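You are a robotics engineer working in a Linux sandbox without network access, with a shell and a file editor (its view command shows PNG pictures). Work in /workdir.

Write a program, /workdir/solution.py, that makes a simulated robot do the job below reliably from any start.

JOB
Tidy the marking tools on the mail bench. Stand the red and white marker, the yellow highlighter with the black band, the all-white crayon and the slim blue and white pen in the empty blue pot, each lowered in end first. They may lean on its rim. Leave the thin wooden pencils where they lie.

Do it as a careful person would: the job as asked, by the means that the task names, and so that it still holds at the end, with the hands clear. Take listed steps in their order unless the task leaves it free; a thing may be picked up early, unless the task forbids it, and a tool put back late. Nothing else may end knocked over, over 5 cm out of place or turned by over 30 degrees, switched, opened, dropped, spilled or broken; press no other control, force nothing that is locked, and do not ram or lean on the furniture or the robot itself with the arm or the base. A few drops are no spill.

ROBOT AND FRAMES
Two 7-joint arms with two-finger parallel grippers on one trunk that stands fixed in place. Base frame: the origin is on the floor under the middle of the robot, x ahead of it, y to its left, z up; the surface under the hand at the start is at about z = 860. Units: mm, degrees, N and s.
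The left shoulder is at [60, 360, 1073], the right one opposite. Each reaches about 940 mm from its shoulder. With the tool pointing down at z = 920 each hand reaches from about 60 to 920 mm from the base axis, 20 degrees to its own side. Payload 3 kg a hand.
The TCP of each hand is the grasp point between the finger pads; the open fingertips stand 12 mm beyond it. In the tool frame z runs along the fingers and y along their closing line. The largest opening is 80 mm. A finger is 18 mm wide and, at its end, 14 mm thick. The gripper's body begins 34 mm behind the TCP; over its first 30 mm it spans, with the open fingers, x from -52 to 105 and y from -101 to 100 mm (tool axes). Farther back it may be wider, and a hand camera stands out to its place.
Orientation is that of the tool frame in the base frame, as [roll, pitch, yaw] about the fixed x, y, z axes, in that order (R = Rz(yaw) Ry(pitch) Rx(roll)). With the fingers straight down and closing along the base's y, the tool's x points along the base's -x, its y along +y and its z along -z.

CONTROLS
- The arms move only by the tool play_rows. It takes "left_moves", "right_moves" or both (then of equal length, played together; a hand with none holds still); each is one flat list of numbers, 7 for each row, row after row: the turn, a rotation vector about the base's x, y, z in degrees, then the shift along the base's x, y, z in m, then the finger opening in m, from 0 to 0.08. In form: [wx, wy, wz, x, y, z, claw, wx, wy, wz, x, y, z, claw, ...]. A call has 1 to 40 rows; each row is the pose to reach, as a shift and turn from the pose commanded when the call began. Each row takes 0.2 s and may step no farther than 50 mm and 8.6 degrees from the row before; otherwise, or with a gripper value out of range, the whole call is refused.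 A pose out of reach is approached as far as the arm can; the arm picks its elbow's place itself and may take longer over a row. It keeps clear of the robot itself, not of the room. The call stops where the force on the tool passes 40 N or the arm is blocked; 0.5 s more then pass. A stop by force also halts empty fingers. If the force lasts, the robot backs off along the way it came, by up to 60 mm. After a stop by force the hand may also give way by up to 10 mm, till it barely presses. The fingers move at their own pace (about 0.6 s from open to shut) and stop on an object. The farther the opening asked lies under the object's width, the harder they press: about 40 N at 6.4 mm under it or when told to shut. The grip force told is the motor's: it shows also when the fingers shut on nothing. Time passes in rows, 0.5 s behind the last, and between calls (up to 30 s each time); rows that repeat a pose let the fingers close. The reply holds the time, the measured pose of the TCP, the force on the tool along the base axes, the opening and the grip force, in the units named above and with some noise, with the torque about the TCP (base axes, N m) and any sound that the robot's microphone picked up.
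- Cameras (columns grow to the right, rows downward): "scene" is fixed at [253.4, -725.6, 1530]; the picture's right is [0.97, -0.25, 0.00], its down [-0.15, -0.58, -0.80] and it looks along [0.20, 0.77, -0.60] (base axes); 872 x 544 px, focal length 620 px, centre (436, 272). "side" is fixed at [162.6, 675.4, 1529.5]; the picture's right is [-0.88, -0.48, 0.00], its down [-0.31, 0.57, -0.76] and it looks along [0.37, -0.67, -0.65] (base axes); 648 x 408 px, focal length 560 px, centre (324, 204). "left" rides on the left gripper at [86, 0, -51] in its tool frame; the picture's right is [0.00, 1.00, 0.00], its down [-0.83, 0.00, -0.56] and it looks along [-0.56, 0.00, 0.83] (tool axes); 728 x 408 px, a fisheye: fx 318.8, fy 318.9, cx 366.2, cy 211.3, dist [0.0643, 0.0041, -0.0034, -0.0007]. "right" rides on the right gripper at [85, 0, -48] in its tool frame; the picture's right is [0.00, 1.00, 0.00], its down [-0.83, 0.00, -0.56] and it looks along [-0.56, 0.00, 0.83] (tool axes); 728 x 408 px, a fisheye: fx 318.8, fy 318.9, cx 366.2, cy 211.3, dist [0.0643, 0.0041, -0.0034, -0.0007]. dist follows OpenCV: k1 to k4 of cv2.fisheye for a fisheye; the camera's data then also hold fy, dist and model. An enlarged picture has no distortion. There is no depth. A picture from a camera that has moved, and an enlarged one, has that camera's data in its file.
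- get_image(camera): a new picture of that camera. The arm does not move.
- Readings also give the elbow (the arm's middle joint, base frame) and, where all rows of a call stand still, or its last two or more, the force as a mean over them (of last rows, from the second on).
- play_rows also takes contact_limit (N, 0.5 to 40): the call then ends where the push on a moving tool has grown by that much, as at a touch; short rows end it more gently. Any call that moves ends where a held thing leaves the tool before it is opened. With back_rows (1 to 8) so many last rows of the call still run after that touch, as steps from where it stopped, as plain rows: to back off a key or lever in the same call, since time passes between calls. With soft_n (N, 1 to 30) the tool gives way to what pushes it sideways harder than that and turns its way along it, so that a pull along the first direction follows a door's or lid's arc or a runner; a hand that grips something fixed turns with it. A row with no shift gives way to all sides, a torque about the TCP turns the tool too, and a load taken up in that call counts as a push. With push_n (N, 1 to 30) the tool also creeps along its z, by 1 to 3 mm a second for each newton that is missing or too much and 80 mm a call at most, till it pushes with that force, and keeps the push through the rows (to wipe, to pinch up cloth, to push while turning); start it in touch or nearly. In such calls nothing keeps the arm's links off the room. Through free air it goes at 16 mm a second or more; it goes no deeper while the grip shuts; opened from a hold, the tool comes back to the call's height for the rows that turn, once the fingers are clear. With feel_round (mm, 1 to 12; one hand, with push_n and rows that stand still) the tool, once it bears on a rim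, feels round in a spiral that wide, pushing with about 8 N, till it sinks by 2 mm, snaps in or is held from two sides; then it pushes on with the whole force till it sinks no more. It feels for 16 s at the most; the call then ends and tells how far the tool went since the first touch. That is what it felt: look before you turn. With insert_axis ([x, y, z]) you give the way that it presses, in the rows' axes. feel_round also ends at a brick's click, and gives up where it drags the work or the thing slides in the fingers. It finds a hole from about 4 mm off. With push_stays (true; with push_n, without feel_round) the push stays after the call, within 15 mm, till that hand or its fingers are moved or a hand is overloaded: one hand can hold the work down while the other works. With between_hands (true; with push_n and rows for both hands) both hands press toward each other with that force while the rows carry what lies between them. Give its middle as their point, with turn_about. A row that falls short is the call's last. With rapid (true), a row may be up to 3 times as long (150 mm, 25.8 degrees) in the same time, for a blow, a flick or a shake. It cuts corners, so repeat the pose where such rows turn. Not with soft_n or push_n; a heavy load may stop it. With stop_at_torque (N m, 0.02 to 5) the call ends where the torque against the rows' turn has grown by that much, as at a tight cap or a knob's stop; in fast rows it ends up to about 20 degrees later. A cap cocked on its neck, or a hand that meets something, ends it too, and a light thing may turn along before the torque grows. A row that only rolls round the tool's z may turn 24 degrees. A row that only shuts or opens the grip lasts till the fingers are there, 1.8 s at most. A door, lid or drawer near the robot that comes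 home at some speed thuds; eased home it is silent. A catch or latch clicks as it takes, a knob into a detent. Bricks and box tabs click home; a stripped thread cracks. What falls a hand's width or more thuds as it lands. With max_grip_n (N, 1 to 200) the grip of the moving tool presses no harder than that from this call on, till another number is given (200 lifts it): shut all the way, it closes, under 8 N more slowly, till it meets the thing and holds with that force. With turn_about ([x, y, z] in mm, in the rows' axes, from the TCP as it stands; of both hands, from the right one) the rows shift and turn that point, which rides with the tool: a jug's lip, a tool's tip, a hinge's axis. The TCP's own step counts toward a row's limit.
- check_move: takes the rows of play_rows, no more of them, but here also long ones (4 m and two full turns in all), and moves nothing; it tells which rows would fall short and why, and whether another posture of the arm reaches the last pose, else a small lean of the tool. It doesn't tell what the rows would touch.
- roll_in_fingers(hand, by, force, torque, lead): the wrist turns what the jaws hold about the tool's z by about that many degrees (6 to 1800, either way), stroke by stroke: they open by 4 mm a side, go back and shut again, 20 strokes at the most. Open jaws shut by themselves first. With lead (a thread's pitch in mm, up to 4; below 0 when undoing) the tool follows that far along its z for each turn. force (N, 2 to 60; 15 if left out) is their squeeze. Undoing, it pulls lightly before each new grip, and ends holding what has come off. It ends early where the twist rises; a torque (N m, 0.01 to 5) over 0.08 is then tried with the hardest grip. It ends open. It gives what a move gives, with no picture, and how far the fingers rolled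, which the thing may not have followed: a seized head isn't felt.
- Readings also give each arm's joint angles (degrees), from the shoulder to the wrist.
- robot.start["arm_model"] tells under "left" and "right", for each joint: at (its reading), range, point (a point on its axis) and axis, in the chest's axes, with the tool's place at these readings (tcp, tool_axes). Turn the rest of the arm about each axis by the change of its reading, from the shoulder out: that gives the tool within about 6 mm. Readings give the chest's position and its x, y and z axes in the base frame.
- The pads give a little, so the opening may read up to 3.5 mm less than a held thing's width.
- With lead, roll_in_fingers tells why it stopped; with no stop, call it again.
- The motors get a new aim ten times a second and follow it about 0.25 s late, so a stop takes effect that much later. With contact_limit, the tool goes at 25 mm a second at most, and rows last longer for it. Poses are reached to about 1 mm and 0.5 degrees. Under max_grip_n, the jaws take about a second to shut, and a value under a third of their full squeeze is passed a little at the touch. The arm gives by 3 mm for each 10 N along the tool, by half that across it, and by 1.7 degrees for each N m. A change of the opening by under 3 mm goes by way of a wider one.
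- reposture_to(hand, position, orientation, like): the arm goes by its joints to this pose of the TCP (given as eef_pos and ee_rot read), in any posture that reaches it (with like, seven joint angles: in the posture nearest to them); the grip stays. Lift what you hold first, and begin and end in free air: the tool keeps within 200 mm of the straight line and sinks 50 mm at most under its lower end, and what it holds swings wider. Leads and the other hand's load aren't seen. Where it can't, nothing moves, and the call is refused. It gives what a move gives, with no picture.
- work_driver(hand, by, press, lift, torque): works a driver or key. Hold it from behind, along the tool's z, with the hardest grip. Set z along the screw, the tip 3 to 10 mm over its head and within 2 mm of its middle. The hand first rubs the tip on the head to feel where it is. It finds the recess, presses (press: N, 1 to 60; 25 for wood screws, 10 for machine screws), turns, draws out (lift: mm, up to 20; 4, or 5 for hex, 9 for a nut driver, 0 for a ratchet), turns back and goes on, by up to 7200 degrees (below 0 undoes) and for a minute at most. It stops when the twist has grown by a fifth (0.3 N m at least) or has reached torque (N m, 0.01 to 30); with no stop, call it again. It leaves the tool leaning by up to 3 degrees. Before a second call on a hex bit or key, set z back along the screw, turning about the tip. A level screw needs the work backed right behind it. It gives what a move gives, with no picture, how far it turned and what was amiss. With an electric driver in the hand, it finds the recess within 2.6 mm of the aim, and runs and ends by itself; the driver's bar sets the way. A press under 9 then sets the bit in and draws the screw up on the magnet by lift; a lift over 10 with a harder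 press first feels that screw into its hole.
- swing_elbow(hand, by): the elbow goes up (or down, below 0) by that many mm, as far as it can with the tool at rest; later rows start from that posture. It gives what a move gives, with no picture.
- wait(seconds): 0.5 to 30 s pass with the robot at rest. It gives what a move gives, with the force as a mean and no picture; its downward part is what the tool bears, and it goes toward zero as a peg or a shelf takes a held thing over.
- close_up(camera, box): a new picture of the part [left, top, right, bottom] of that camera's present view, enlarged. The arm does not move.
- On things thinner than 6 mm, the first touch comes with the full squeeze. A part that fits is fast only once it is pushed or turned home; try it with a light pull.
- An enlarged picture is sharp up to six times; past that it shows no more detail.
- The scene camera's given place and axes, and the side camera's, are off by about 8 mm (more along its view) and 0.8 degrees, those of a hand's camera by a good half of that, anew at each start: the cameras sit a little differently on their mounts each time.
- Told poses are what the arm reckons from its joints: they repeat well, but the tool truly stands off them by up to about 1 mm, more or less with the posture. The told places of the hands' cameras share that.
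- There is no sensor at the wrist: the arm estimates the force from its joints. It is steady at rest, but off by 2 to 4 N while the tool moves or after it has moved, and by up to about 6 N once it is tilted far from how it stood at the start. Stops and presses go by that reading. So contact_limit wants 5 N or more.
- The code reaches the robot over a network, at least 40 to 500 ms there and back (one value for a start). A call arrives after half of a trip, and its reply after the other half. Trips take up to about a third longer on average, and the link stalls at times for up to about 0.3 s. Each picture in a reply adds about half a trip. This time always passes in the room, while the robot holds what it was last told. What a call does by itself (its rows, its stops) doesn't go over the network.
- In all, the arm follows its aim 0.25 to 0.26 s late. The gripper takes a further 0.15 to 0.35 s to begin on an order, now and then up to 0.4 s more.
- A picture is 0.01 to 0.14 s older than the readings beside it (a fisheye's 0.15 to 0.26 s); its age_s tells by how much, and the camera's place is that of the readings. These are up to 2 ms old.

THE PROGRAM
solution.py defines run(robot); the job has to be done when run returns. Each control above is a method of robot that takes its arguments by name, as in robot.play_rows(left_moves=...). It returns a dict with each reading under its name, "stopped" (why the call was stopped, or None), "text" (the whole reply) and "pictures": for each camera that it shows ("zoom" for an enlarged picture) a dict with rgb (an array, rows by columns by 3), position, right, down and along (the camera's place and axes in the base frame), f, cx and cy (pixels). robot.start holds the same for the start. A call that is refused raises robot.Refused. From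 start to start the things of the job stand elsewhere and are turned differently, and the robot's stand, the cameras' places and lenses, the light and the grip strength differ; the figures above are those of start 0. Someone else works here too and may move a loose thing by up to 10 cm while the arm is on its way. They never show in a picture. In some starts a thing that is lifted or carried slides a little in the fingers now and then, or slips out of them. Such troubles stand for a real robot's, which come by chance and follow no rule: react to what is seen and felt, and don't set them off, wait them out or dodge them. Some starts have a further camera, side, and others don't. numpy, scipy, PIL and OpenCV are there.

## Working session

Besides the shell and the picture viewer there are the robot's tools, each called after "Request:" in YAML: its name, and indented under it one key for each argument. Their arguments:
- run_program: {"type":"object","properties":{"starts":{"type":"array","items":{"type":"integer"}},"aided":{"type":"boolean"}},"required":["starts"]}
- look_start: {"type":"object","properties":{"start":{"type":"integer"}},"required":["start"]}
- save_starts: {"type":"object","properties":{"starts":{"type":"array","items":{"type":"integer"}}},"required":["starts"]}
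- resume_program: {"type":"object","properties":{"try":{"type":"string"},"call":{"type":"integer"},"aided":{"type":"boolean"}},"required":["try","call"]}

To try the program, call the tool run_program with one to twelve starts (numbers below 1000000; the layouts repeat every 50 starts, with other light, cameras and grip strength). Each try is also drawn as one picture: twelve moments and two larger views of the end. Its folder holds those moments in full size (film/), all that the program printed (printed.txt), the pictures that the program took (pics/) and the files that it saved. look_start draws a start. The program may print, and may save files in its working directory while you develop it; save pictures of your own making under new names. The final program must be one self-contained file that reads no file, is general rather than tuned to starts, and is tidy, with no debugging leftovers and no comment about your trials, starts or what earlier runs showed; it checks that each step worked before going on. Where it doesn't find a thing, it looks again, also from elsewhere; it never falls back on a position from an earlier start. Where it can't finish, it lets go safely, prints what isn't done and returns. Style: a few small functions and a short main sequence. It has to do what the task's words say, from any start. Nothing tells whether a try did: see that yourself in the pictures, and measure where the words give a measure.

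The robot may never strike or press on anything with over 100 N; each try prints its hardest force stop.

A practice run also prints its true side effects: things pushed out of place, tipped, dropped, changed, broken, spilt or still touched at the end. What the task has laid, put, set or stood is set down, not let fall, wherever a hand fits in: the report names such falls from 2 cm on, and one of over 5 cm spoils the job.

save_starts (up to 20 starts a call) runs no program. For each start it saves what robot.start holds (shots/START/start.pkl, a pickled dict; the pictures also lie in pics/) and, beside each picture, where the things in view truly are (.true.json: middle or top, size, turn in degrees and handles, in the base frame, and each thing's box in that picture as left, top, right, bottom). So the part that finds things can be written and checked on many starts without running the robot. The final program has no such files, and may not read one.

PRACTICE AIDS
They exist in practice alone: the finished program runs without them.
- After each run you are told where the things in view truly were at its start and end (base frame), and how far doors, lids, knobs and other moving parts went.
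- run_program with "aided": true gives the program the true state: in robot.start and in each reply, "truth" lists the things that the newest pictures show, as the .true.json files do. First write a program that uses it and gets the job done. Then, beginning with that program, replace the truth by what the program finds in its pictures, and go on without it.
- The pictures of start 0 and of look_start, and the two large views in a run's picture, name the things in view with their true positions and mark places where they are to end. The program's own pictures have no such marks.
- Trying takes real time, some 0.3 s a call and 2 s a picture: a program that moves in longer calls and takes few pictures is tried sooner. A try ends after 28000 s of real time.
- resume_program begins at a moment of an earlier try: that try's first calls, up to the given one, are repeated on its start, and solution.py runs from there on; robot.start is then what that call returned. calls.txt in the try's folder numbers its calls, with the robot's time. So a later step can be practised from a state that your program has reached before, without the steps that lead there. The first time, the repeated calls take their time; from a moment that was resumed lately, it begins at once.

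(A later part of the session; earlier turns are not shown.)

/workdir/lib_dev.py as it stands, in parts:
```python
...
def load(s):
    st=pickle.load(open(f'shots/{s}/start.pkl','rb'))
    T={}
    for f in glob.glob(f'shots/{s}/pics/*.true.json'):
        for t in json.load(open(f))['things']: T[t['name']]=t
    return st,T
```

View /workdir/pics/m0.png

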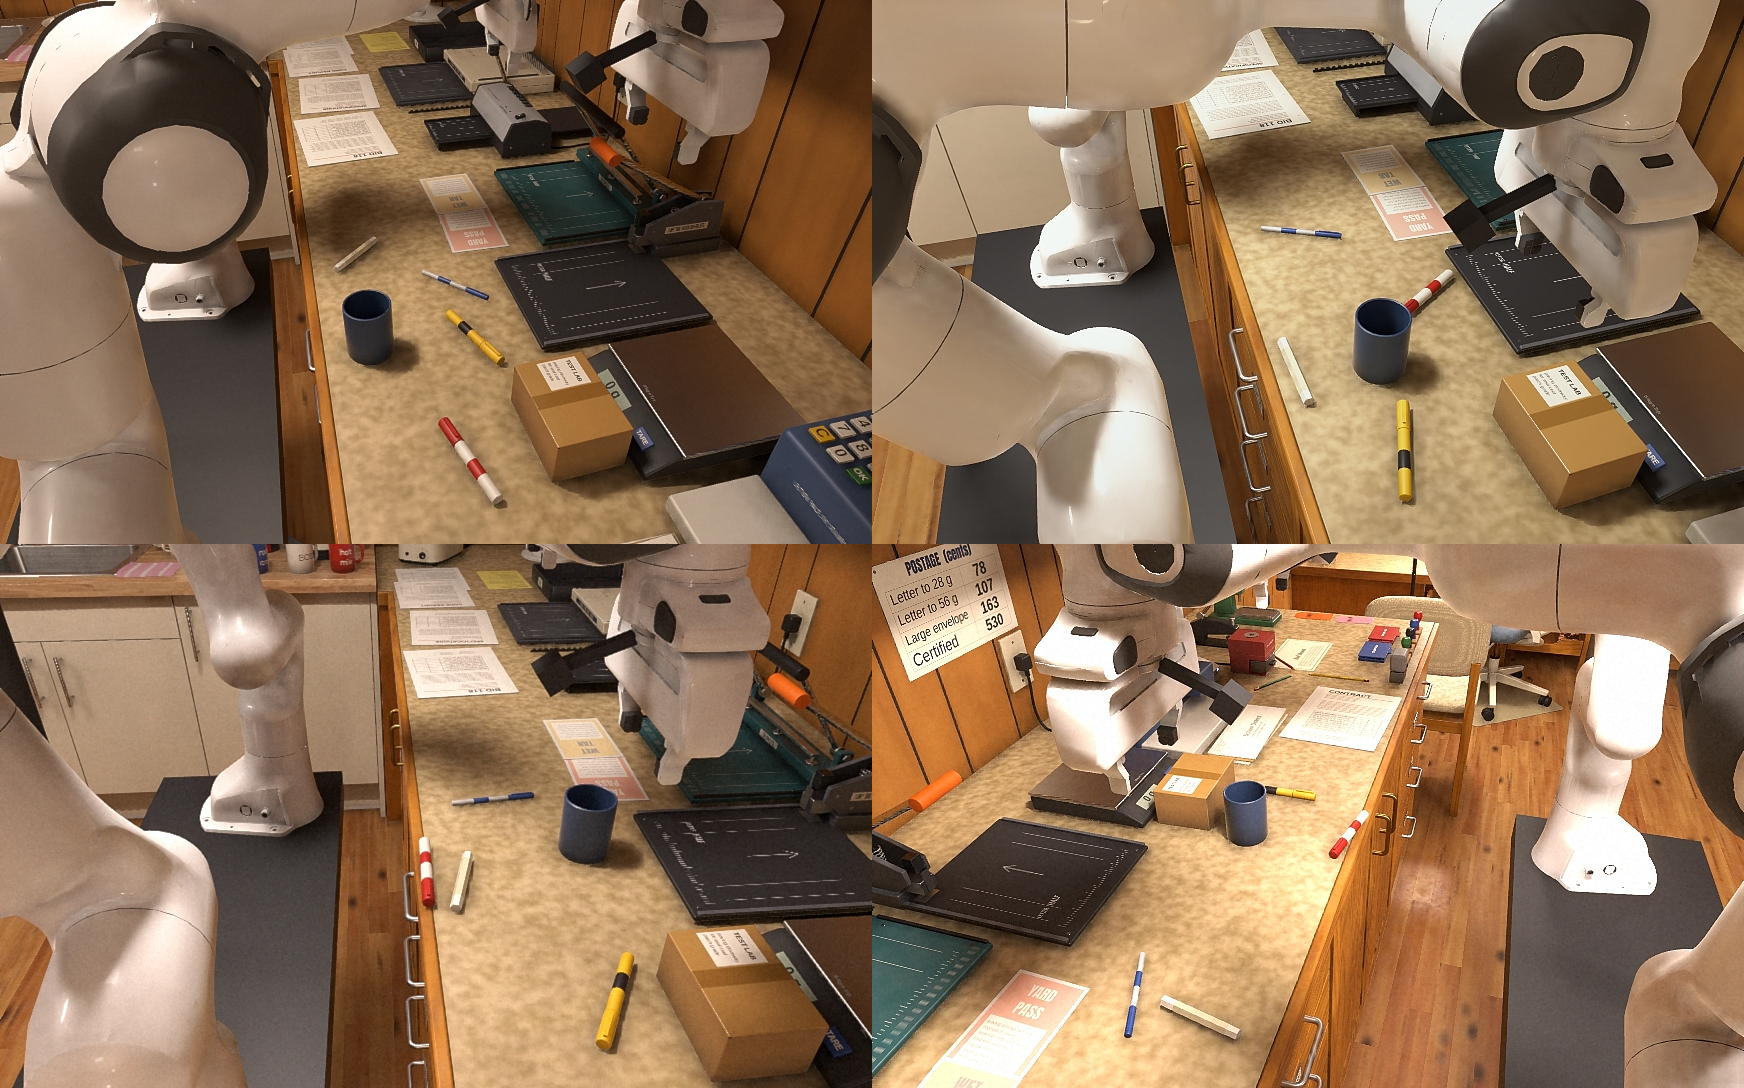

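View /workdir/pics/m1.png

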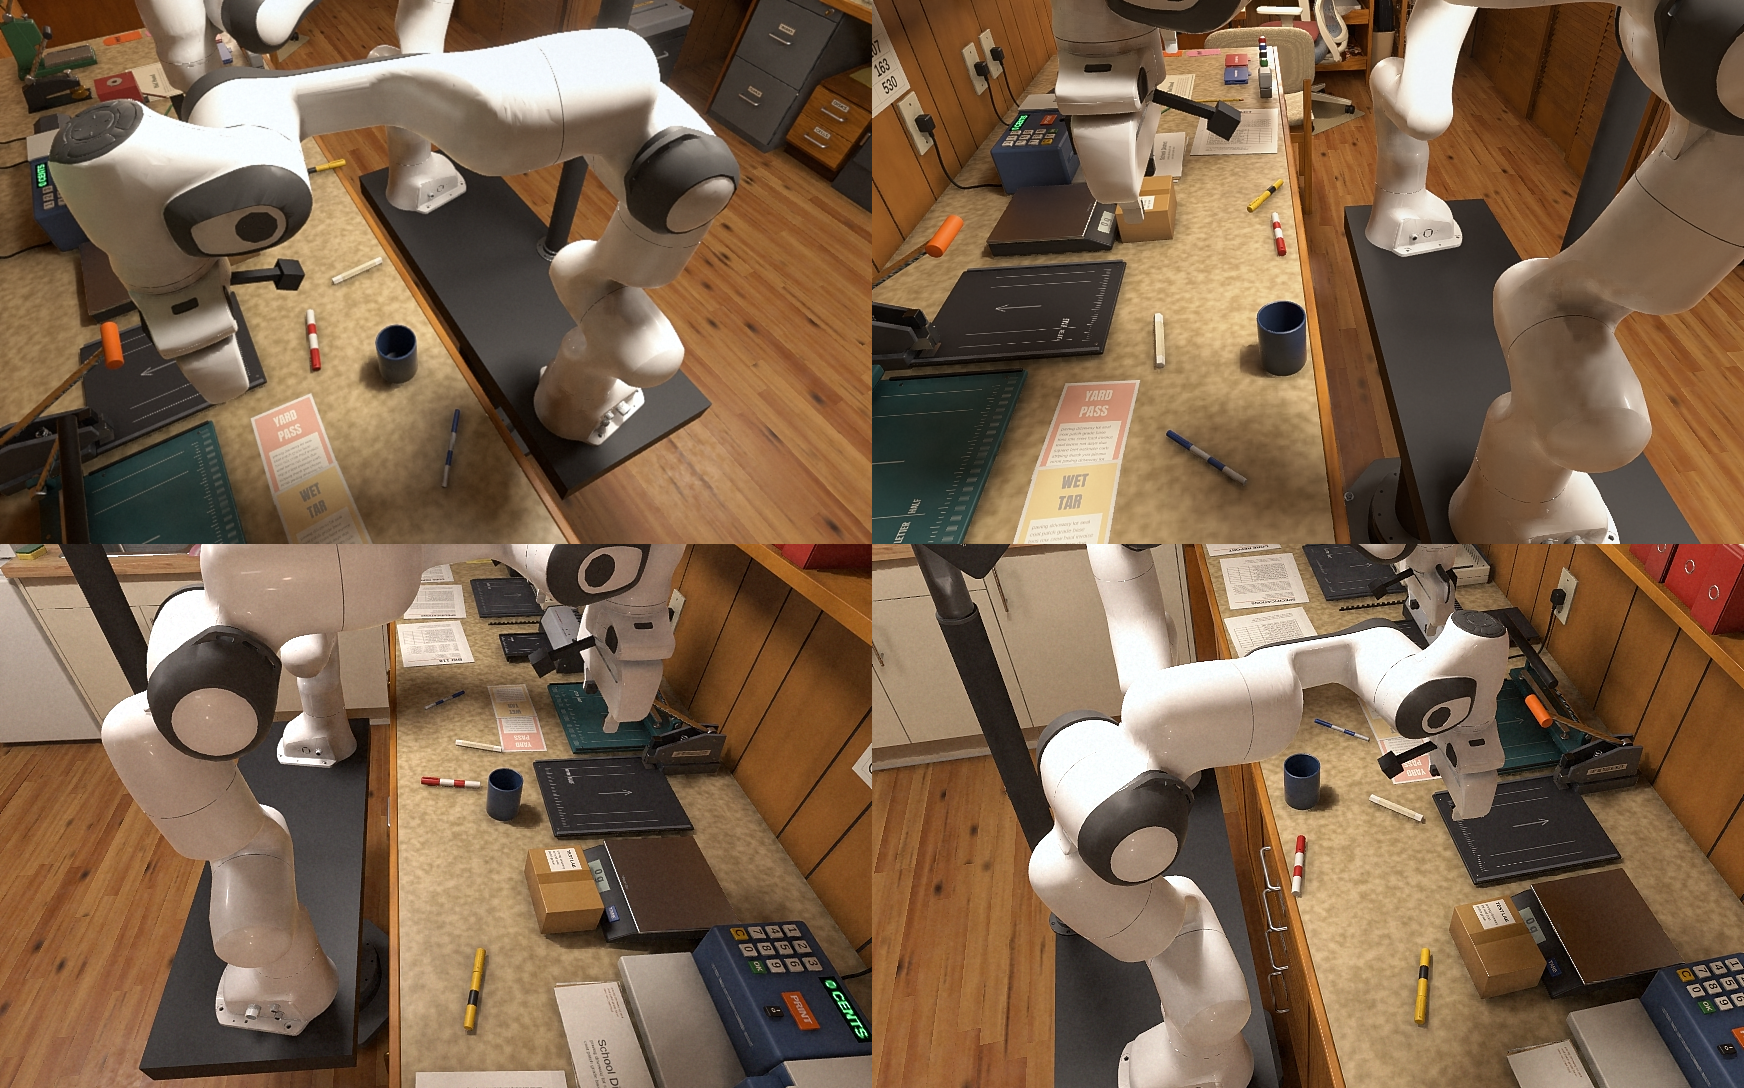

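View /workdir/pics/m3.png

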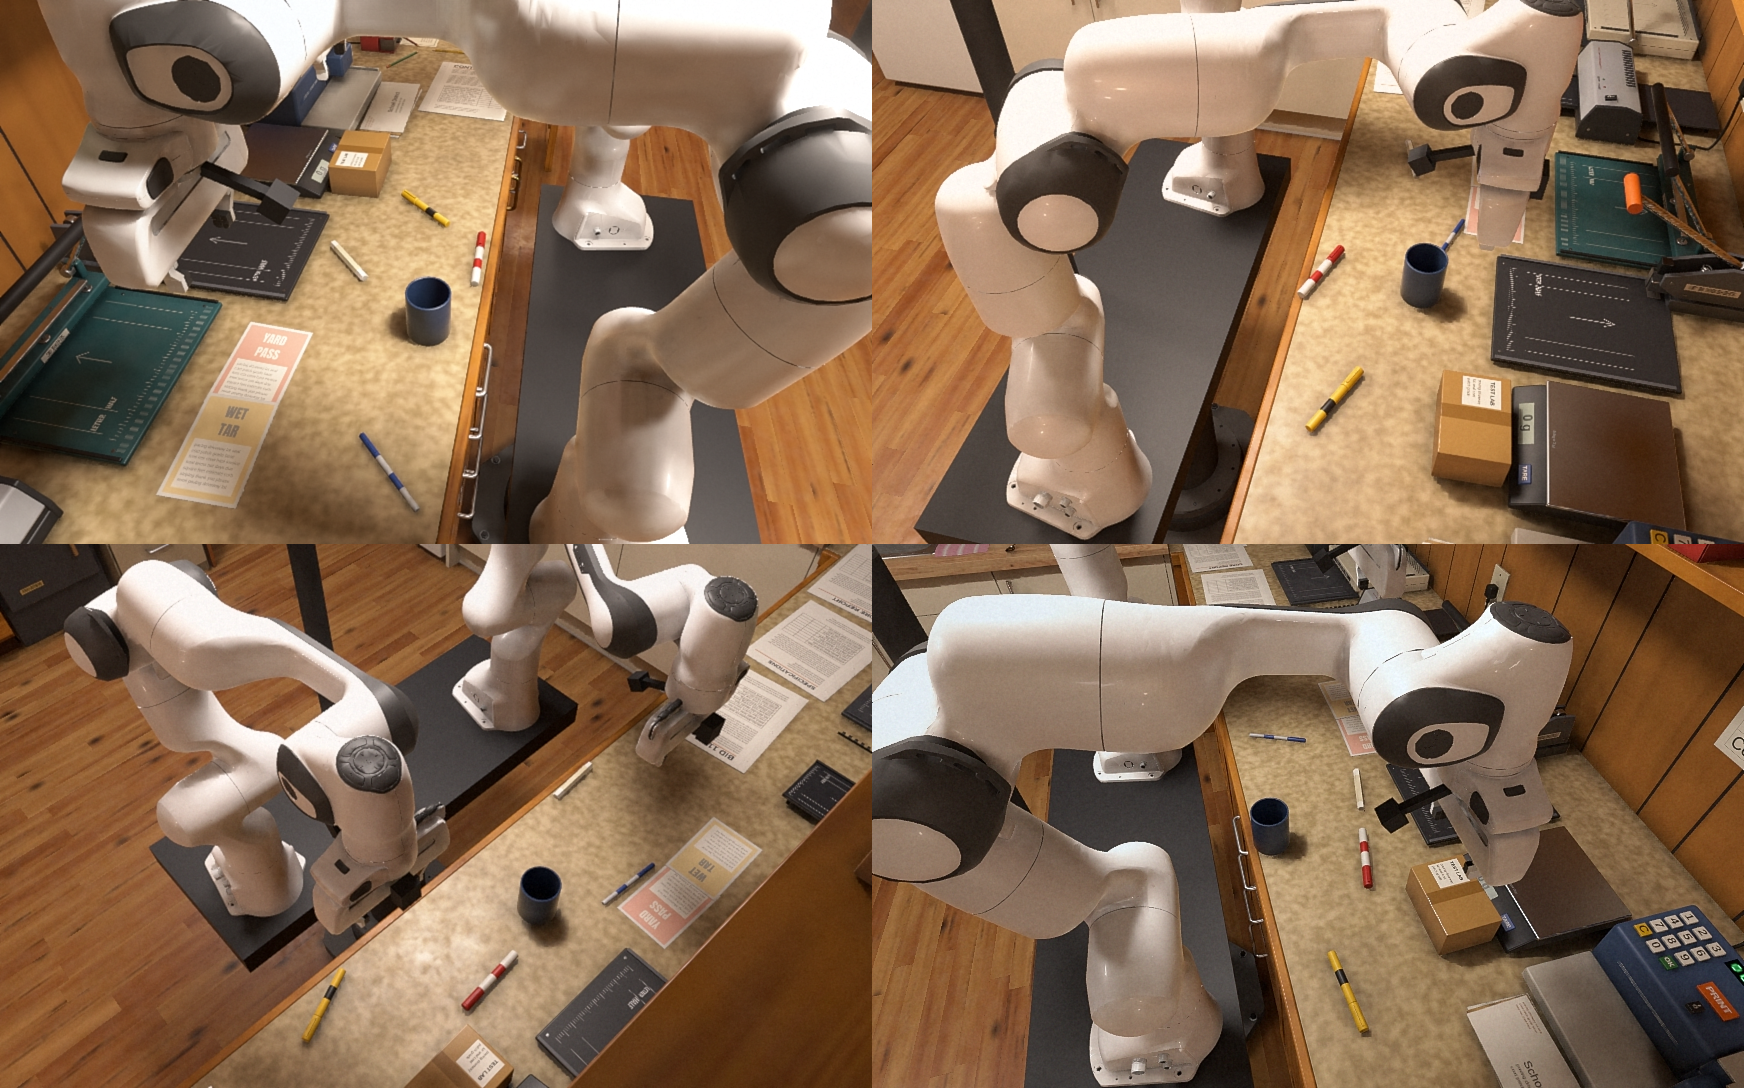

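```bash
cd /workdir; cat > solution.py <<'E'
import numpy as np, pickle
from scipy.spatial.transform import Rotation as Rot
UP=np.array([0,0,1.])
class Bot:
    def __init__(s,robot): s.r=robot; s.last=robot.start; s.claw={'left':.08,'right':.08}; s.n=0
    def pose(s,h): return np.array(s.last[h+'_eef_pos']),Rot.from_euler('xyz',s.last[h+'_ee_rot'],degrees=True).as_matrix()
    def rows(s,h,p,R,n=None):
        p0,R0=s.pose(h); w=Rot.from_matrix(R@R0.T).as_rotvec(degrees=True); d=np.array(p)-p0
        n=n or int(max(np.linalg.norm(w)/7,np.linalg.norm(d)/40))+1
        return [float(v) for i in range(1,n+1) for v in [*(w*i/n),*(d*i/n/1000),s.claw[h]]]
    def move(s,h,p,R,**k):
        r=s.r.play_rows(**{h+'_moves':s.rows(h,p,R)},**k); s.last={**s.last,**r}
        print('move',h,np.round(p),'->',s.pose(h)[0],r['stopped'],list(r.get('pictures',{})), r[h+'_joint angles'])
        return r
    def pic(s,c,box=None):
        r=s.r.get_image(camera=c) if box is None else s.r.close_up(camera=c,box=box)
        s.n+=1; pickle.dump(r,open(f'p{s.n:02d}.pkl','wb')); return r
def tilted(az,a):
    d=np.array([np.cos(np.radians(az)),np.sin(np.radians(az)),0]); a=np.radians(a)
    x=d*np.cos(a)+UP*np.sin(a); z=d*np.sin(a)-UP*np.cos(a)
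    return np.c_[x,np.cross(z,x),z]
def show(r): print({k:(v if k not in('pictures','truth') else ({c:{a:(b if a!='rgb' else b.shape) for a,b in p.items()} for c,p in v.items()} if k=='pictures' else v[:2])) for k,v in r.items()})
def run(robot):
    b=Bot(robot)
    print([a for a in dir(robot) if a[0]!='_'])
    show(robot.check_move(left_moves=b.rows('left',[450,220,1170],tilted(180,34))))
    show(robot.check_move(left_moves=b.rows('left',[1450,220,1170],tilted(180,34),3)))
    show(b.move('left',[450,220,1170],tilted(180,34)))
    b.move('right',[450,-220,1170],tilted(180,34))
    show(b.pic('left')); b.pic('right')
    show(b.pic('left',[164,0,564,408]))
    show(b.pic('right',[300,150,400,250]))
    # side view of right hand
    b.move('right',[450,-130,1100],tilted(180,0))
    b.move('left',[450,120,1150],tilted(90,-56))
    r=b.pic('left'); b.pic('left',[216,30,516,330]); b.pic('left',[316,160,416,260])
    b.move('right',[450,-130,1100],tilted(90,0))
    b.pic('left'); b.pic('left',[216,30,516,330]); b.pic('left',[296,140,436,280])
    b.pic('scene')
E
```

```text
(no output)
```

Request:
run_program:
  starts: [0]
  aided: true

```text
start 0: the program ran to its end; ended at 14 s after 18 calls; force stops 0; side effects: none; picture: runs/002_start0/film.png
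truly, at the start (base frame, mm): marker middle [412.0, -247.0, 868.0], turned 105.0 degrees; pencil pot middle [323.0, -13.0, 905.0], turned -148.0 degrees; highlighter middle [483.0, -30.0, 867.0], turned -69.0 degrees; lumber crayon middle [336.0, 237.0, 867.0], turned 43.0 degrees; pen middle [489.0, 108.0, 864.0], turned -48.0 degrees; hole punch lever middle [828.0, 330.0, 1051.0], turned to -0.0 degrees (shut 0.0, open 36.0); heavy stapler lever middle [808.0, 123.0, 1043.0], turned to -0.0 degrees (shut 0.0, open 24.0); sign in a laminating pouch middle [570.0, 285.0, 860.0], turned 178.0 degrees; sign in a laminating pouch middle [570.0, 425.0, 861.0], turned -179.0 degrees; postage meter clear key middle [769.0, -387.0, 978.0], slid to -0.0 (shut 0.0, open 3.0); sample parcel middle [550.0, -230.0, 895.0], turned -88.0 degrees; staple driver middle [841.0, 123.0, 937.0], slid to 0.0 (shut -1.0, open 13.0); postal scale tare key middle [629.0, -285.0, 888.0], slid to -0.0 (shut 0.0, open 3.0); postage meter seven key middle [796.0, -387.0, 978.0], slid to -0.0 (shut 0.0, open 3.0); postage meter zero key middle [769.0, -414.0, 978.0], slid to -0.0 (shut 0.0, open 3.0); punch pins middle [890.0, 330.0, 923.0], slid to 0.0 (shut -1.0, open 14.0)
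truly, at the end (base frame, mm): marker middle [412.0, -247.0, 868.0], turned 105.0 degrees; pencil pot middle [323.0, -13.0, 905.0], turned -148.0 degrees; highlighter middle [483.0, -30.0, 867.0], turned -69.0 degrees; lumber crayon middle [336.0, 237.0, 867.0], turned 43.0 degrees; pen middle [489.0, 108.0, 864.0], turned -48.0 degrees; sample parcel middle [550.0, -230.0, 895.0], turned -88.0 degrees; postal scale tare key middle [629.0, -285.0, 888.0], slid to -0.0 (shut 0.0, open 3.0); sign in a laminating pouch middle [570.0, 285.0, 860.0], turned 178.0 degrees; postal scale middle [722.0, -230.0, 882.0], turned -90.0 degrees; heavy stapler lever middle [808.0, 123.0, 1043.0], turned to -0.0 degrees (shut 0.0, open 24.0); postage meter clear key middle [769.0, -387.0, 978.0], slid to -0.0 (shut 0.0, open 3.0); sign in a laminating pouch middle [570.0, 425.0, 861.0], turned -179.0 degrees; combs drawer middle [439.0, 140.0, 710.0], slid to 0.0 (shut 0.0, open 368.0); hole punch lever middle [828.0, 330.0, 1051.0], turned to -0.0 degrees (shut 0.0, open 36.0); postage meter zero key middle [769.0, -414.0, 978.0], slid to -0.0 (shut 0.0, open 3.0); staple driver middle [841.0, 123.0, 937.0], slid to 0.0 (shut -1.0, open 13.0)
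truly, parts that move: hole punch lever turns from 0 (shut) to 36 (open) degrees: -0 at the start, -0 to -0 on the way, -0 at the end; heavy stapler lever turns from 0 (shut) to 24 (open) degrees: -0 at the start, -0 to -0 on the way, -0 at the end; postage meter clear key slides from 0 (shut) to 3 (open) mm: -0 at the start, -0 to -0 on the way, -0 at the end; staple driver slides from -1 (shut) to 13 (open) mm: 0 at the start, 0 to 0 on the way, 0 at the end; postal scale tare key slides from 0 (shut) to 3 (open) mm: -0 at the start, -0 to -0 on the way, -0 at the end; postage meter seven key slides from 0 (shut) to 3 (open) mm: -0 at the start, -0 to -0 on the way, -0 at the end; postage meter zero key slides from 0 (shut) to 3 (open) mm: -0 at the start, -0 to -0 on the way, -0 at the end; punch pins slides from -1 (shut) to 14 (open) mm: 0 at the start, 0 to 0 on the way, 0 at the end
449.9 -219.7 1170.5] None [] [10.0, -4.7, 4.8, 107.5, 9.2, 109.7, 15.2]
{'stopped': None, 'text': 'taken', 'taken': '', 'truth': [{'name': 'marker', 'centre': [412.0, -247.0, 868.0], 'size': [135.0, 13.0, 16.0], 'yaw': 105.0, 'tilt': 0, 'foot_top_z': [860.0, 876.0]}, {'name': 'pencil pot', 'centre': [323.0, -13.0, 905.0], 'size': [72.0, 72.0, 90.0], 'yaw': -148.0, 'tilt': 0, 'foot_top_z': [860.0, 950.0]}], 'pictures': {'left': {'position': array([ 405.8,  219.9, 1260.4]), 'right': array([-1.9e-03,  1.0e+00,  6.0e-04]), 'down': array([1.    , 0.0019, 0.0021]), 'along': array([ 2.1e-03,  6.0e-04, -1.0e+00]), 'f': 318.8, 'cx': 366.2, 'cy': 211.3, 'fy': 318.9, 'dist': array([ 0.0643,  0.0041, -0.0034, -0.0007]), 'model': 'fisheye', 'age_s': 0.225, 'rgb': (408, 728, 3)}}}
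{'stopped': None, 'text': '1.39 times; it has an f, cx and cy of its own', '1.39 times; it has an f, cx and cy of its own': '', 'truth': [{'name': 'marker', 'centre': [412.0, -247.0, 868.0], 'size': [135.0, 13.0, 16.0], 'yaw': 105.0, 'tilt': 0, 'foot_top_z': [860.0, 876.0]}, {'name': 'pencil pot', 'centre': [323.0, -13.0, 905.0], 'size': [72.0, 72.0, 90.0], 'yaw': -148.0, 'tilt': 0, 'foot_top_z': [860.0, 950.0]}], 'pictures': {'zoom': {'position': array([ 405.7,  219.9, 1260.4]), 'right': array([-1.8e-03,  1.0e+00,  7.0e-04]), 'down': array([1.    , 0.0018, 0.0023]), 'along': array([ 2.3e-03,  7.0e-04, -1.0e+00]), 'f': 441.6, 'cx': 368.9, 'cy': 380.9, 'age_s': 0.231, 'rgb': (728, 728, 3)}}}
{'stopped': None, 'text': '7.14 times; it has an f, cx and cy of its own', '7.14 times; it has an f, cx and cy of its own': '', 'truth': [{'name': 'marker', 'centre': [412.0, -247.0, 868.0], 'size': [135.0, 13.0, 16.0], 'yaw': 105.0, 'tilt': 0, 'foot_top_z': [860.0, 876.0]}, {'name': 'pencil pot', 'centre': [323.0, -13.0, 905.0], 'size': [72.0, 72.0, 90.0], 'yaw': -148.0, 'tilt': 0, 'foot_top_z': [860.0, 950.0]}], 'pictures': {'zoom': {'position': array([ 405.7, -219.9, 1257.5]), 'right': array([8.0e-04, 1.0e+00, 1.9e-03]), 'down': array([ 1.0e+00, -9.0e-04,  7.8e-03]), 'along': array([ 0.0078,  0.0019, -1.    ]), 'f': 2275.8, 'cx': 483.3, 'cy': 447.2, 'age_s': 0.246, 'rgb': (728, 728, 3)}}}
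move right [ 450 -130 1100] -> [ 449.7 -130.2 1099.1] None [] [15.0, -17.8, 14.4, 132.8, 4.6, 65.2, 26.9]
move left [ 450  120 1150] -> [ 450.6  120.1 1149.6] None [] [29.4, -26.0, -12.3, 143.8, 59.5, 58.2, -105.0]
move right [ 450 -130 1100] -> [ 450.3 -129.8 1099.6] None [] [2.5, -19.5, 25.8, 133.0, 9.1, 65.1, 113.4]
```

```bash
cd /workdir; ls -R runs/002_start0 | head -80; head -c 5000 runs/002_start0/printed.txt; cat runs/002_start0/calls.txt | cut -c1-200
```

```text
runs/002_start0:
calls.txt
film
film.png
p01.pkl
p02.pkl
p03.pkl
p04.pkl
p05.pkl
p06.pkl
p07.pkl
p08.pkl
p09.pkl
p10.pkl
p11.pkl
pics
printed.txt
solution.py

runs/002_start0/film:
00_0s.png
01_0s.png
02_5s.png
03_5s.png
04_5s.png
05_13s.png
06_13s.png
07_14s.png
08_14s.png
09_14s.png
10_14s.png
11_14s.png

runs/002_start0/pics:
000_left.json
000_left.png
000_right.json
000_right.png
000_scene.json
000_scene.png
000_side.json
000_side.png
005_left.json
005_left.png
006_right.json
006_right.png
007_zoom.json
007_zoom.png
008_zoom.json
008_zoom.png
012_left.json
012_left.png
013_zoom.json
013_zoom.png
014_zoom.json
014_zoom.png
017_left.json
017_left.png
018_zoom.json
018_zoom.png
019_zoom.json
019_zoom.png
020_scene.json
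020_scene.png
['Refused', 'start']
{'stopped': None, 'text': 'every row is in reach', 'every row is in reach': '', 'truth': [{'name': 'marker', 'centre': [412.0, -247.0, 868.0], 'size': [135.0, 13.0, 16.0], 'yaw': 105.0, 'tilt': 0, 'foot_top_z': [860.0, 876.0]}, {'name': 'pencil pot', 'centre': [323.0, -13.0, 905.0], 'size': [72.0, 72.0, 90.0], 'yaw': -148.0, 'tilt': 0, 'foot_top_z': [860.0, 950.0]}], 'pictures': {}}
{'stopped': None, 'text': 'left hand would fall short: row 1, 2, 3 (row 1: the arm is stretched; short by 135.0 mm and 6.0 degrees; no clear posture reaches the last pose from here)', 'left hand would fall short': 'row 1, 2, 3 (row 1: the arm is stretched; short by 135.0 mm and 6.0 degrees; no clear posture reaches the last pose from here)', 'truth': [{'name': 'marker', 'centre': [412.0, -247.0, 868.0], 'size': [135.0, 13.0, 16.0], 'yaw': 105.0, 'tilt': 0, 'foot_top_z': [860.0, 876.0]}, {'name': 'pencil pot', 'centre': [323.0, -13.0, 905.0], 'size': [72.0, 72.0, 90.0], 'yaw': -148.0, 'tilt': 0, 'foot_top_z': [860.0, 950.0]}], 'pictures': {}}
move left [ 450  220 1170] -> [ 449.4  220.6 1170.1] None [] [6.0, -4.6, 8.6, 107.4, 9.1, 110.0, 15.1]
{'stopped': None, 'text': "time: 1.7\nleft_eef_pos: [449.4, 220.6, 1170.1]\nleft_ee_rot: [179.8, -33.9, -179.9]\nleft_wrist_force: [3.3, 2.6, -0.3]\nleft_torque: [0.01, 0.3, 0.22]\nleft_width: 80.1\nleft_gripper_force: 0.1\nleft_joint angles: [6.0, -4.6, 8.6, 107.4, 9.1, 110.0, 15.1]\nleft_elbow: [114.9, 342.2, 1394.1]\nright_eef_pos: [618.8, -192.4, 1265.7]\nright_ee_rot: [180.0, 0.0, 179.9]\nright_wrist_force: [0.7, 0.3, 0.9]\nright_torque: [-0.15, 0.04, -0.02]\nright_width: 80.1\nright_gripper_force: 0.0\nright_joint angles: [11.4, 5.8, 5.7, 82.5, -0.6, 91.7, 17.2]\nright_elbow: [170.1, -329.0, 1379.0]\nleft joints allow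 a turn about the tool's z of: [220.0, -100.0]\nchest position: [0.1, 0.2, 1072.9]\nchest axes: [[1.0, 0.0, 0.0], [0.0, 1.0, -0.0001], [0.0, 0.0001, 1.0]]", 'time': 1.7, 'left_eef_pos': [449.4, 220.6, 1170.1], 'left_ee_rot': [179.8, -33.9, -179.9], 'left_wrist_force': [3.3, 2.6, -0.3], 'left_torque': [0.01, 0.3, 0.22], 'left_width': 80.1, 'left_gripper_force': 0.1, 'left_joint angles': [6.0, -4.6, 8.6, 107.4, 9.1, 110.0, 15.1], 'left_elbow': [114.9, 342.2, 1394.1], 'right_eef_pos': [618.8, -192.4, 1265.7], 'right_ee_rot': [180.0, 0.0, 179.9], 'right_wrist_force': [0.7, 0.3, 0.9], 'right_torque': [-0.15, 0.04, -0.02], 'right_width': 80.1, 'right_gripper_force': 0.0, 'right_joint angles': [11.4, 5.8, 5.7, 82.5, -0.6, 91.7, 17.2], 'right_elbow': [170.1, -329.0, 1379.0], "left joints allow a turn about the tool's z of": [220.0, -100.0], 'chest position': [0.1, 0.2, 1072.9], 'chest axes': [[1.0, 0.0, 0.0], [0.0, 1.0, -0.0001], [0.0, 0.0001, 1.0]], 'truth': [{'name': 'marker', 'centre': [412.0, -247.0, 868.0], 'size': [135.0, 13.0, 16.0], 'yaw': 105.0, 'tilt': 0, 'foot_top_z': [860.0, 876.0]}, {'name': 'pencil pot', 'centre': [323.0, -13.0, 905.0], 'size': [72.0, 72.0, 90.0], 'yaw': -148.0, 'tilt': 0, 'foot_top_z': [860.0, 950.0]}], 'pictures': {}}
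move right [ 450 -220 1170] -> [ 449.9 -219.7 1170.5] None [] [10.0, -4.7, 4.8, 107.5, 9.2, 109.7, 15.2]
{'stopped': None, 'text': 'taken', 'taken': '', 'truth': [{'name': 'marker', 'centre': [412.0, -247.0, 868.0], 'size': [135.0, 13.0, 16.0], 'yaw': 105.0, 'tilt': 0, 'foot_top_z': [860.0, 876.0]}, {'name': 'pencil pot', 'centre': [323.0, -13.0, 905.0], 'size': [72.0, 72.0, 90.0], 'yaw': -148.0, 'tilt': 0, 'foot_top_z': [860.0, 950.0]}], 'pictures': {'left': {'position': array([ 405.8,  219.9, 1260.4]), 'right': array([-1.9e-03,  1.0e+00,  6.0e-04]), 'down': array([1.    , 0.0019, 0.0021]), 'along': array([ 2.1e-03,  6.0e-04, -1.0e+00]), 'f': 318.8, 'cx': 366.2, 'cy': 211.3, 'fy': 318.9, 'dist': array([ 0.0643,  0.0041, -0.0034, -0.0007]), 'model': 'fisheye', 'age_s': 0.225, 'rgb': (408, 728, 3)}}}
{'stopped': None, 'text': '1.39 times; it has an f, cx and cy of its own', '1.39 times; it has an f, cx and cy of its own': '', 'truth': [{'name': 'marker', 'centre': [412.0, -247.0, 868.0], 'size': [135.0, 13.0, 16.0], 'yaw': 105.0, 'tilt': 0, 'foot_top_z': [860.0, 876.0]}, {'name': 'pencil pot', 'centre': [323.0, -13.0, 905.0], 'size': [72.0, 72.0, 90.0], 'yaw': -148.0, 'tilt': 0, 'foot_top_z': [860.0, 950.0]}], 'pictures': {'zoom': {'position': array([ 405.7,  219.9, 1260.4]), 'right': array([-1.8e-03,  1.0e+00,  7.0e-04]), 'down': array([1.    , 0.0018, 0.0023]), 'along': array([ 2.3e-03,  7.0e-04, -1.0e+00]), 'f': 441.6, 'cx': 368.9, 'cy': 380.9, 'age_s': 0.231, 'rgb': (728, 728, 3)}}}
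{'stopped': None, 'text': '7.14 times; it has an f, cx and cy of its own', '7.14 times; it has an f, cx and cy of its own': '', 'truth': [{'name': 'marker', 'centre': [412.0, -247.0, 868.0], 'size': [135.0, 13.0, 16.0], 'yaw': 105.0, 'tilt': 0, 'foot_top_z': [860.0, 876.0]}, {'name': 'pencil pot', 'centre': [323.0, -13.0, 905.0], 'size': [72.0, 72.0, 90.0], 'yaw': -148.0, 'tilt': 0, 'foot_top_z': [860.0, 950.0]}], 'pictures': {'zoo1 0.1 s check_move
2 0.1 s check_move
3 1.7 s play_rows
4 3.3 s play_rows
5 3.4 s get_image
6 3.5 s get_image
7 3.6 s close_up
8 3.8 s close_up
9 5.4 s play_rows
10 9.6 s play_rows
11 9.7 s get_image
12 9.8 s close_up
13 9.9 s close_up
14 13.1 s play_rows
15 13.2 s get_image
16 13.3 s close_up
17 13.5 s close_up
18 13.6 s get_image
```

View /workdir/runs/002_start0/film.png

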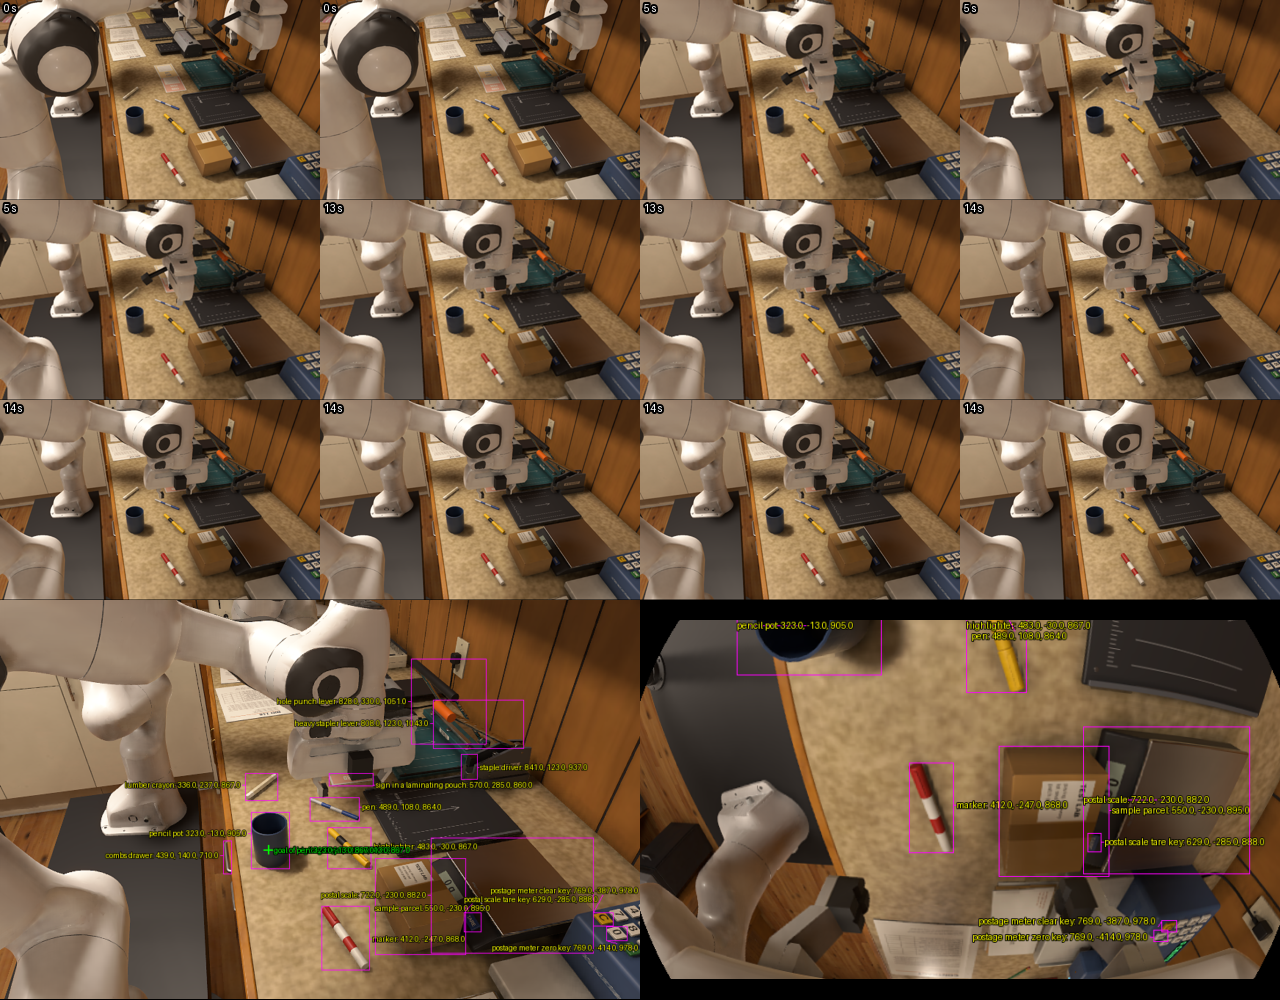

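```bash
cd /workdir; cat > mont.py <<'E'
import sys
from PIL import Image, ImageDraw
def mont(out,files,cols=2,w=728,h=None):
    ims=[Image.open(f).convert('RGB') if isinstance(f,str) else Image.fromarray(f) for f in files]
    ims=[i.resize((w,int(i.height*w/i.width))) if not h or i.height*w/i.width<=h else i.resize((int(i.width*h/i.height),h)) for i in ims]
    rows=[ims[i:i+cols] for i in range(0,len(ims),cols)]
    W=Image.new('RGB',(w*cols,sum(max(i.height for i in r) for r in rows))); y=0;k=0
    for r in rows:
        for j,i in enumerate(r):
            W.paste(i,(j*w,y))
            if isinstance(files[k],str): ImageDraw.Draw(W).text((j*w+3,y+2),'/'.join(files[k].split('/')[-3::2]),fill=(0,255,0))
            k+=1
        y+=max(i.height for i in r)
    W.save(out)
if __name__=='__main__': mont(sys.argv[1],sys.argv[4:],int(sys.argv[2]),int(sys.argv[3]))
E
R=runs/002_start0/pics; python3 mont.py pics/a.png 2 728 $R/005_left.png $R/006_right.png $R/013_zoom.png $R/018_zoom.png $R/014_zoom.png $R/019_zoom.png
```

```text
(no output)
```

View /workdir/pics/a.png

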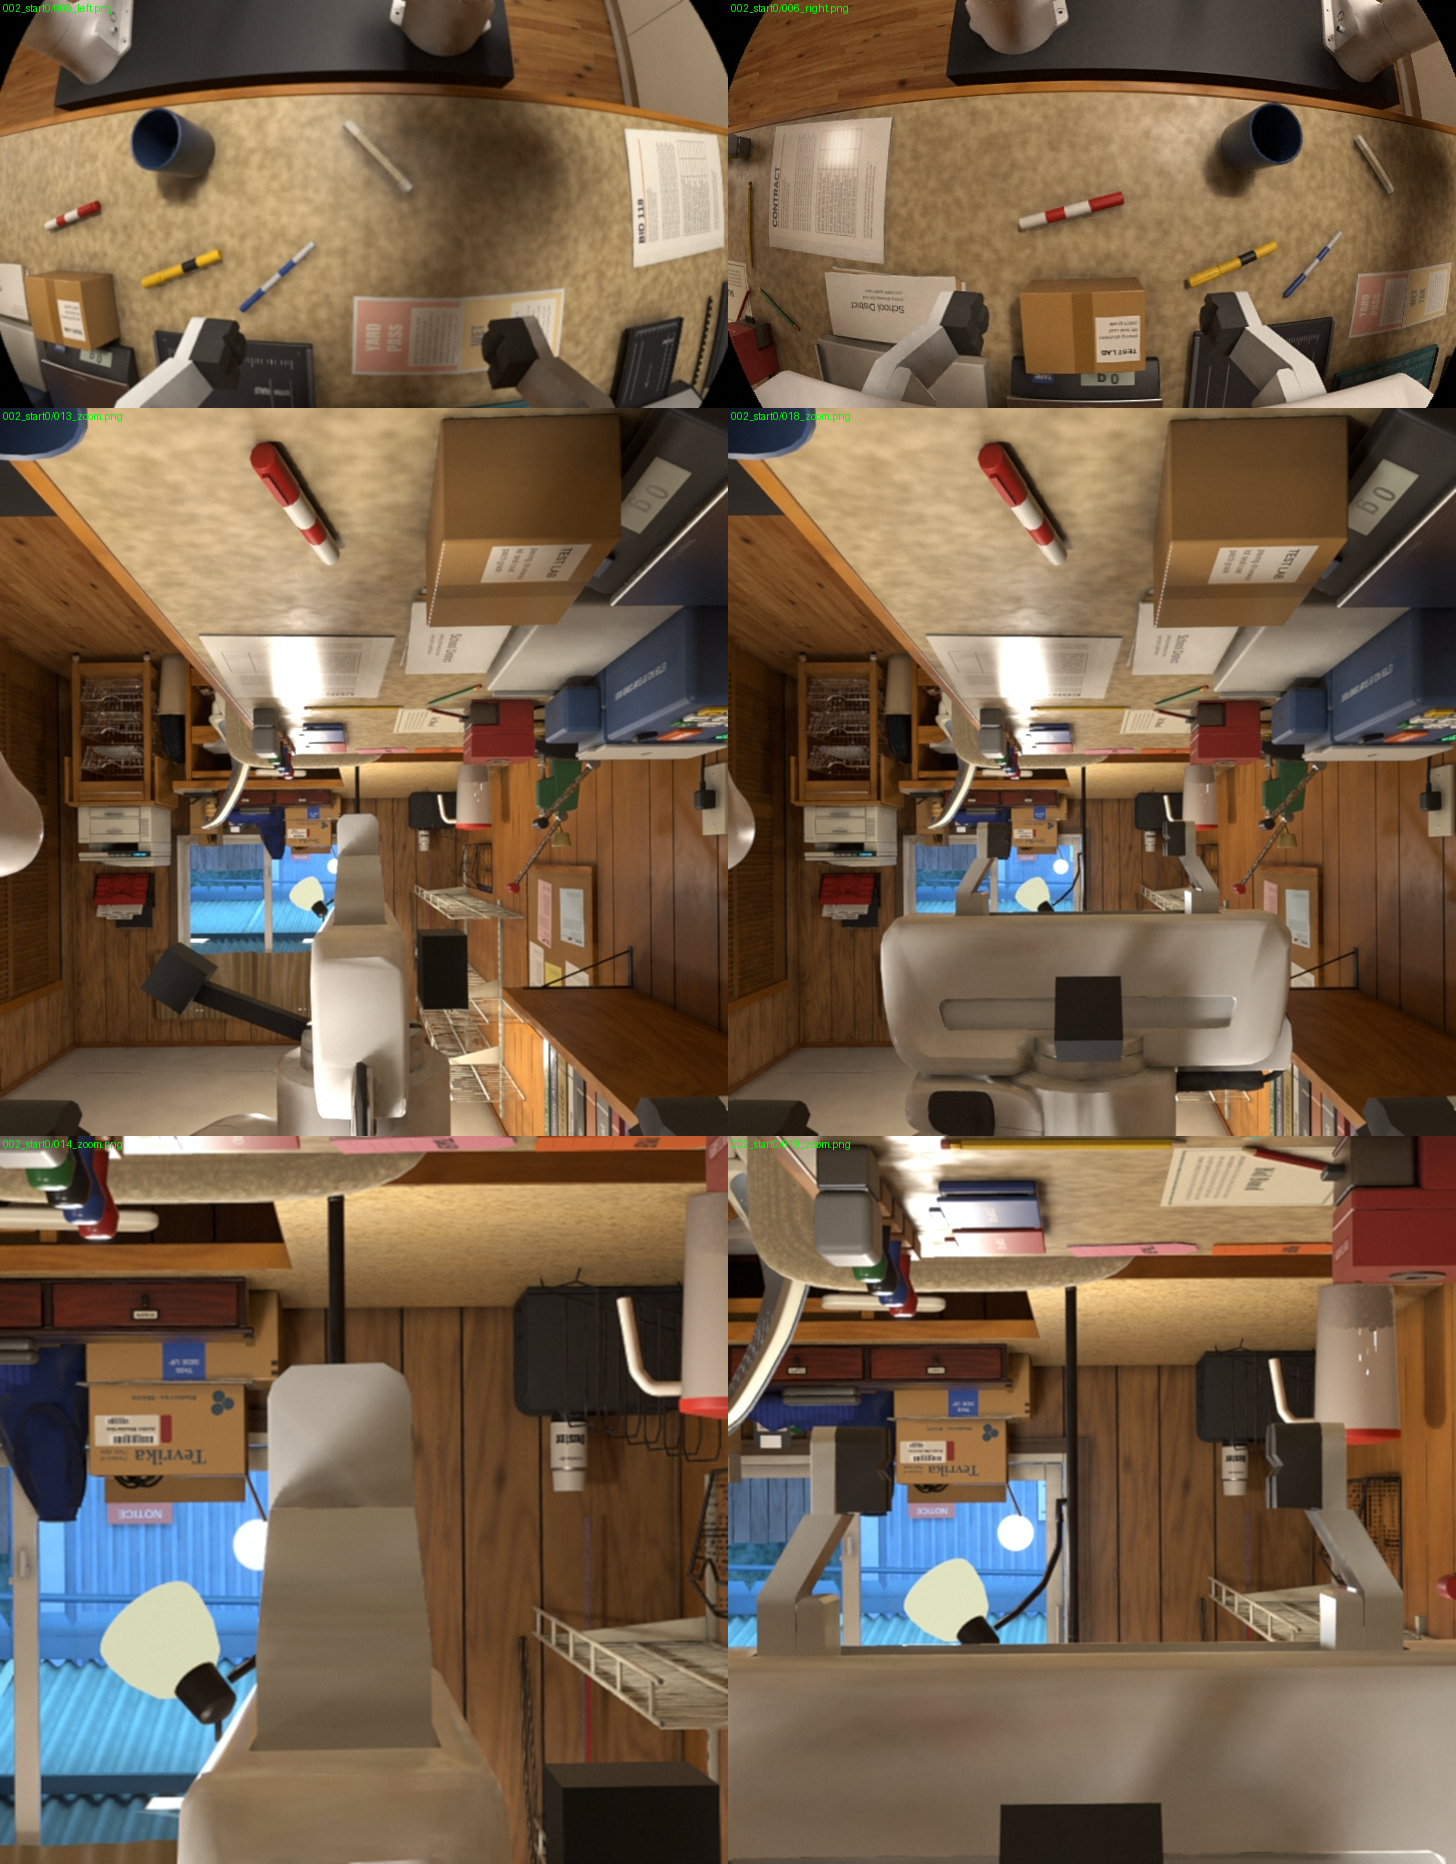

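```bash
cd /workdir; cat > t.py <<'E'
import pickle,numpy as np,cv2
def ortho(p,o,ax,ay,xr,yr,s=5):
    X,Y=np.meshgrid(np.arange(xr[0],xr[1],1/s),np.arange(yr[0],yr[1],1/s))
    P=np.array(o)+X[...,None]*np.array(ax)+Y[...,None]*np.array(ay)-p['position']
    z=P@p['along'];u=P@p['right']/z*p['f']+p['cx'];v=P@p['down']/z*p['f']+p['cy']
    im=cv2.remap(p['rgb'],u.astype('f'),v.astype('f'),1)
    for x in range(xr[0],xr[1],10):
        cv2.line(im,(int((x-xr[0])*s),0),(int((x-xr[0])*s),9999),(0,255,0) if x else (255,0,0),1); cv2.putText(im,str(x),(int((x-xr[0])*s)+2,12),0,.4,(255,255,255))
    for y in range(yr[0],yr[1],10):
        cv2.line(im,(0,int((y-yr[0])*s)),(9999,int((y-yr[0])*s)),(0,255,0) if y else (255,0,0),1); cv2.putText(im,str(y),(2,int((y-yr[0])*s)+12),0,.4,(255,255,255))
    return im
p=pickle.load(open('runs/002_start0/p06.pkl','rb'))['pictures']['zoom']
a=ortho(p,[449.7,-130.2,1099.1],[-1,0,0],[0,0,-1],(-70,120),(-140,30))
p=pickle.load(open('runs/002_start0/p09.pkl','rb'))['pictures']['zoom']
b=ortho(p,[450.3,-129.8,1099.6],[1,0,0],[0,0,-1],(-30,120),(-140,30))
cv2.imwrite('pics/a.png',np.hstack([a,b])[...,::-1])
E
python3 t.py
```

```text
(no output)
```

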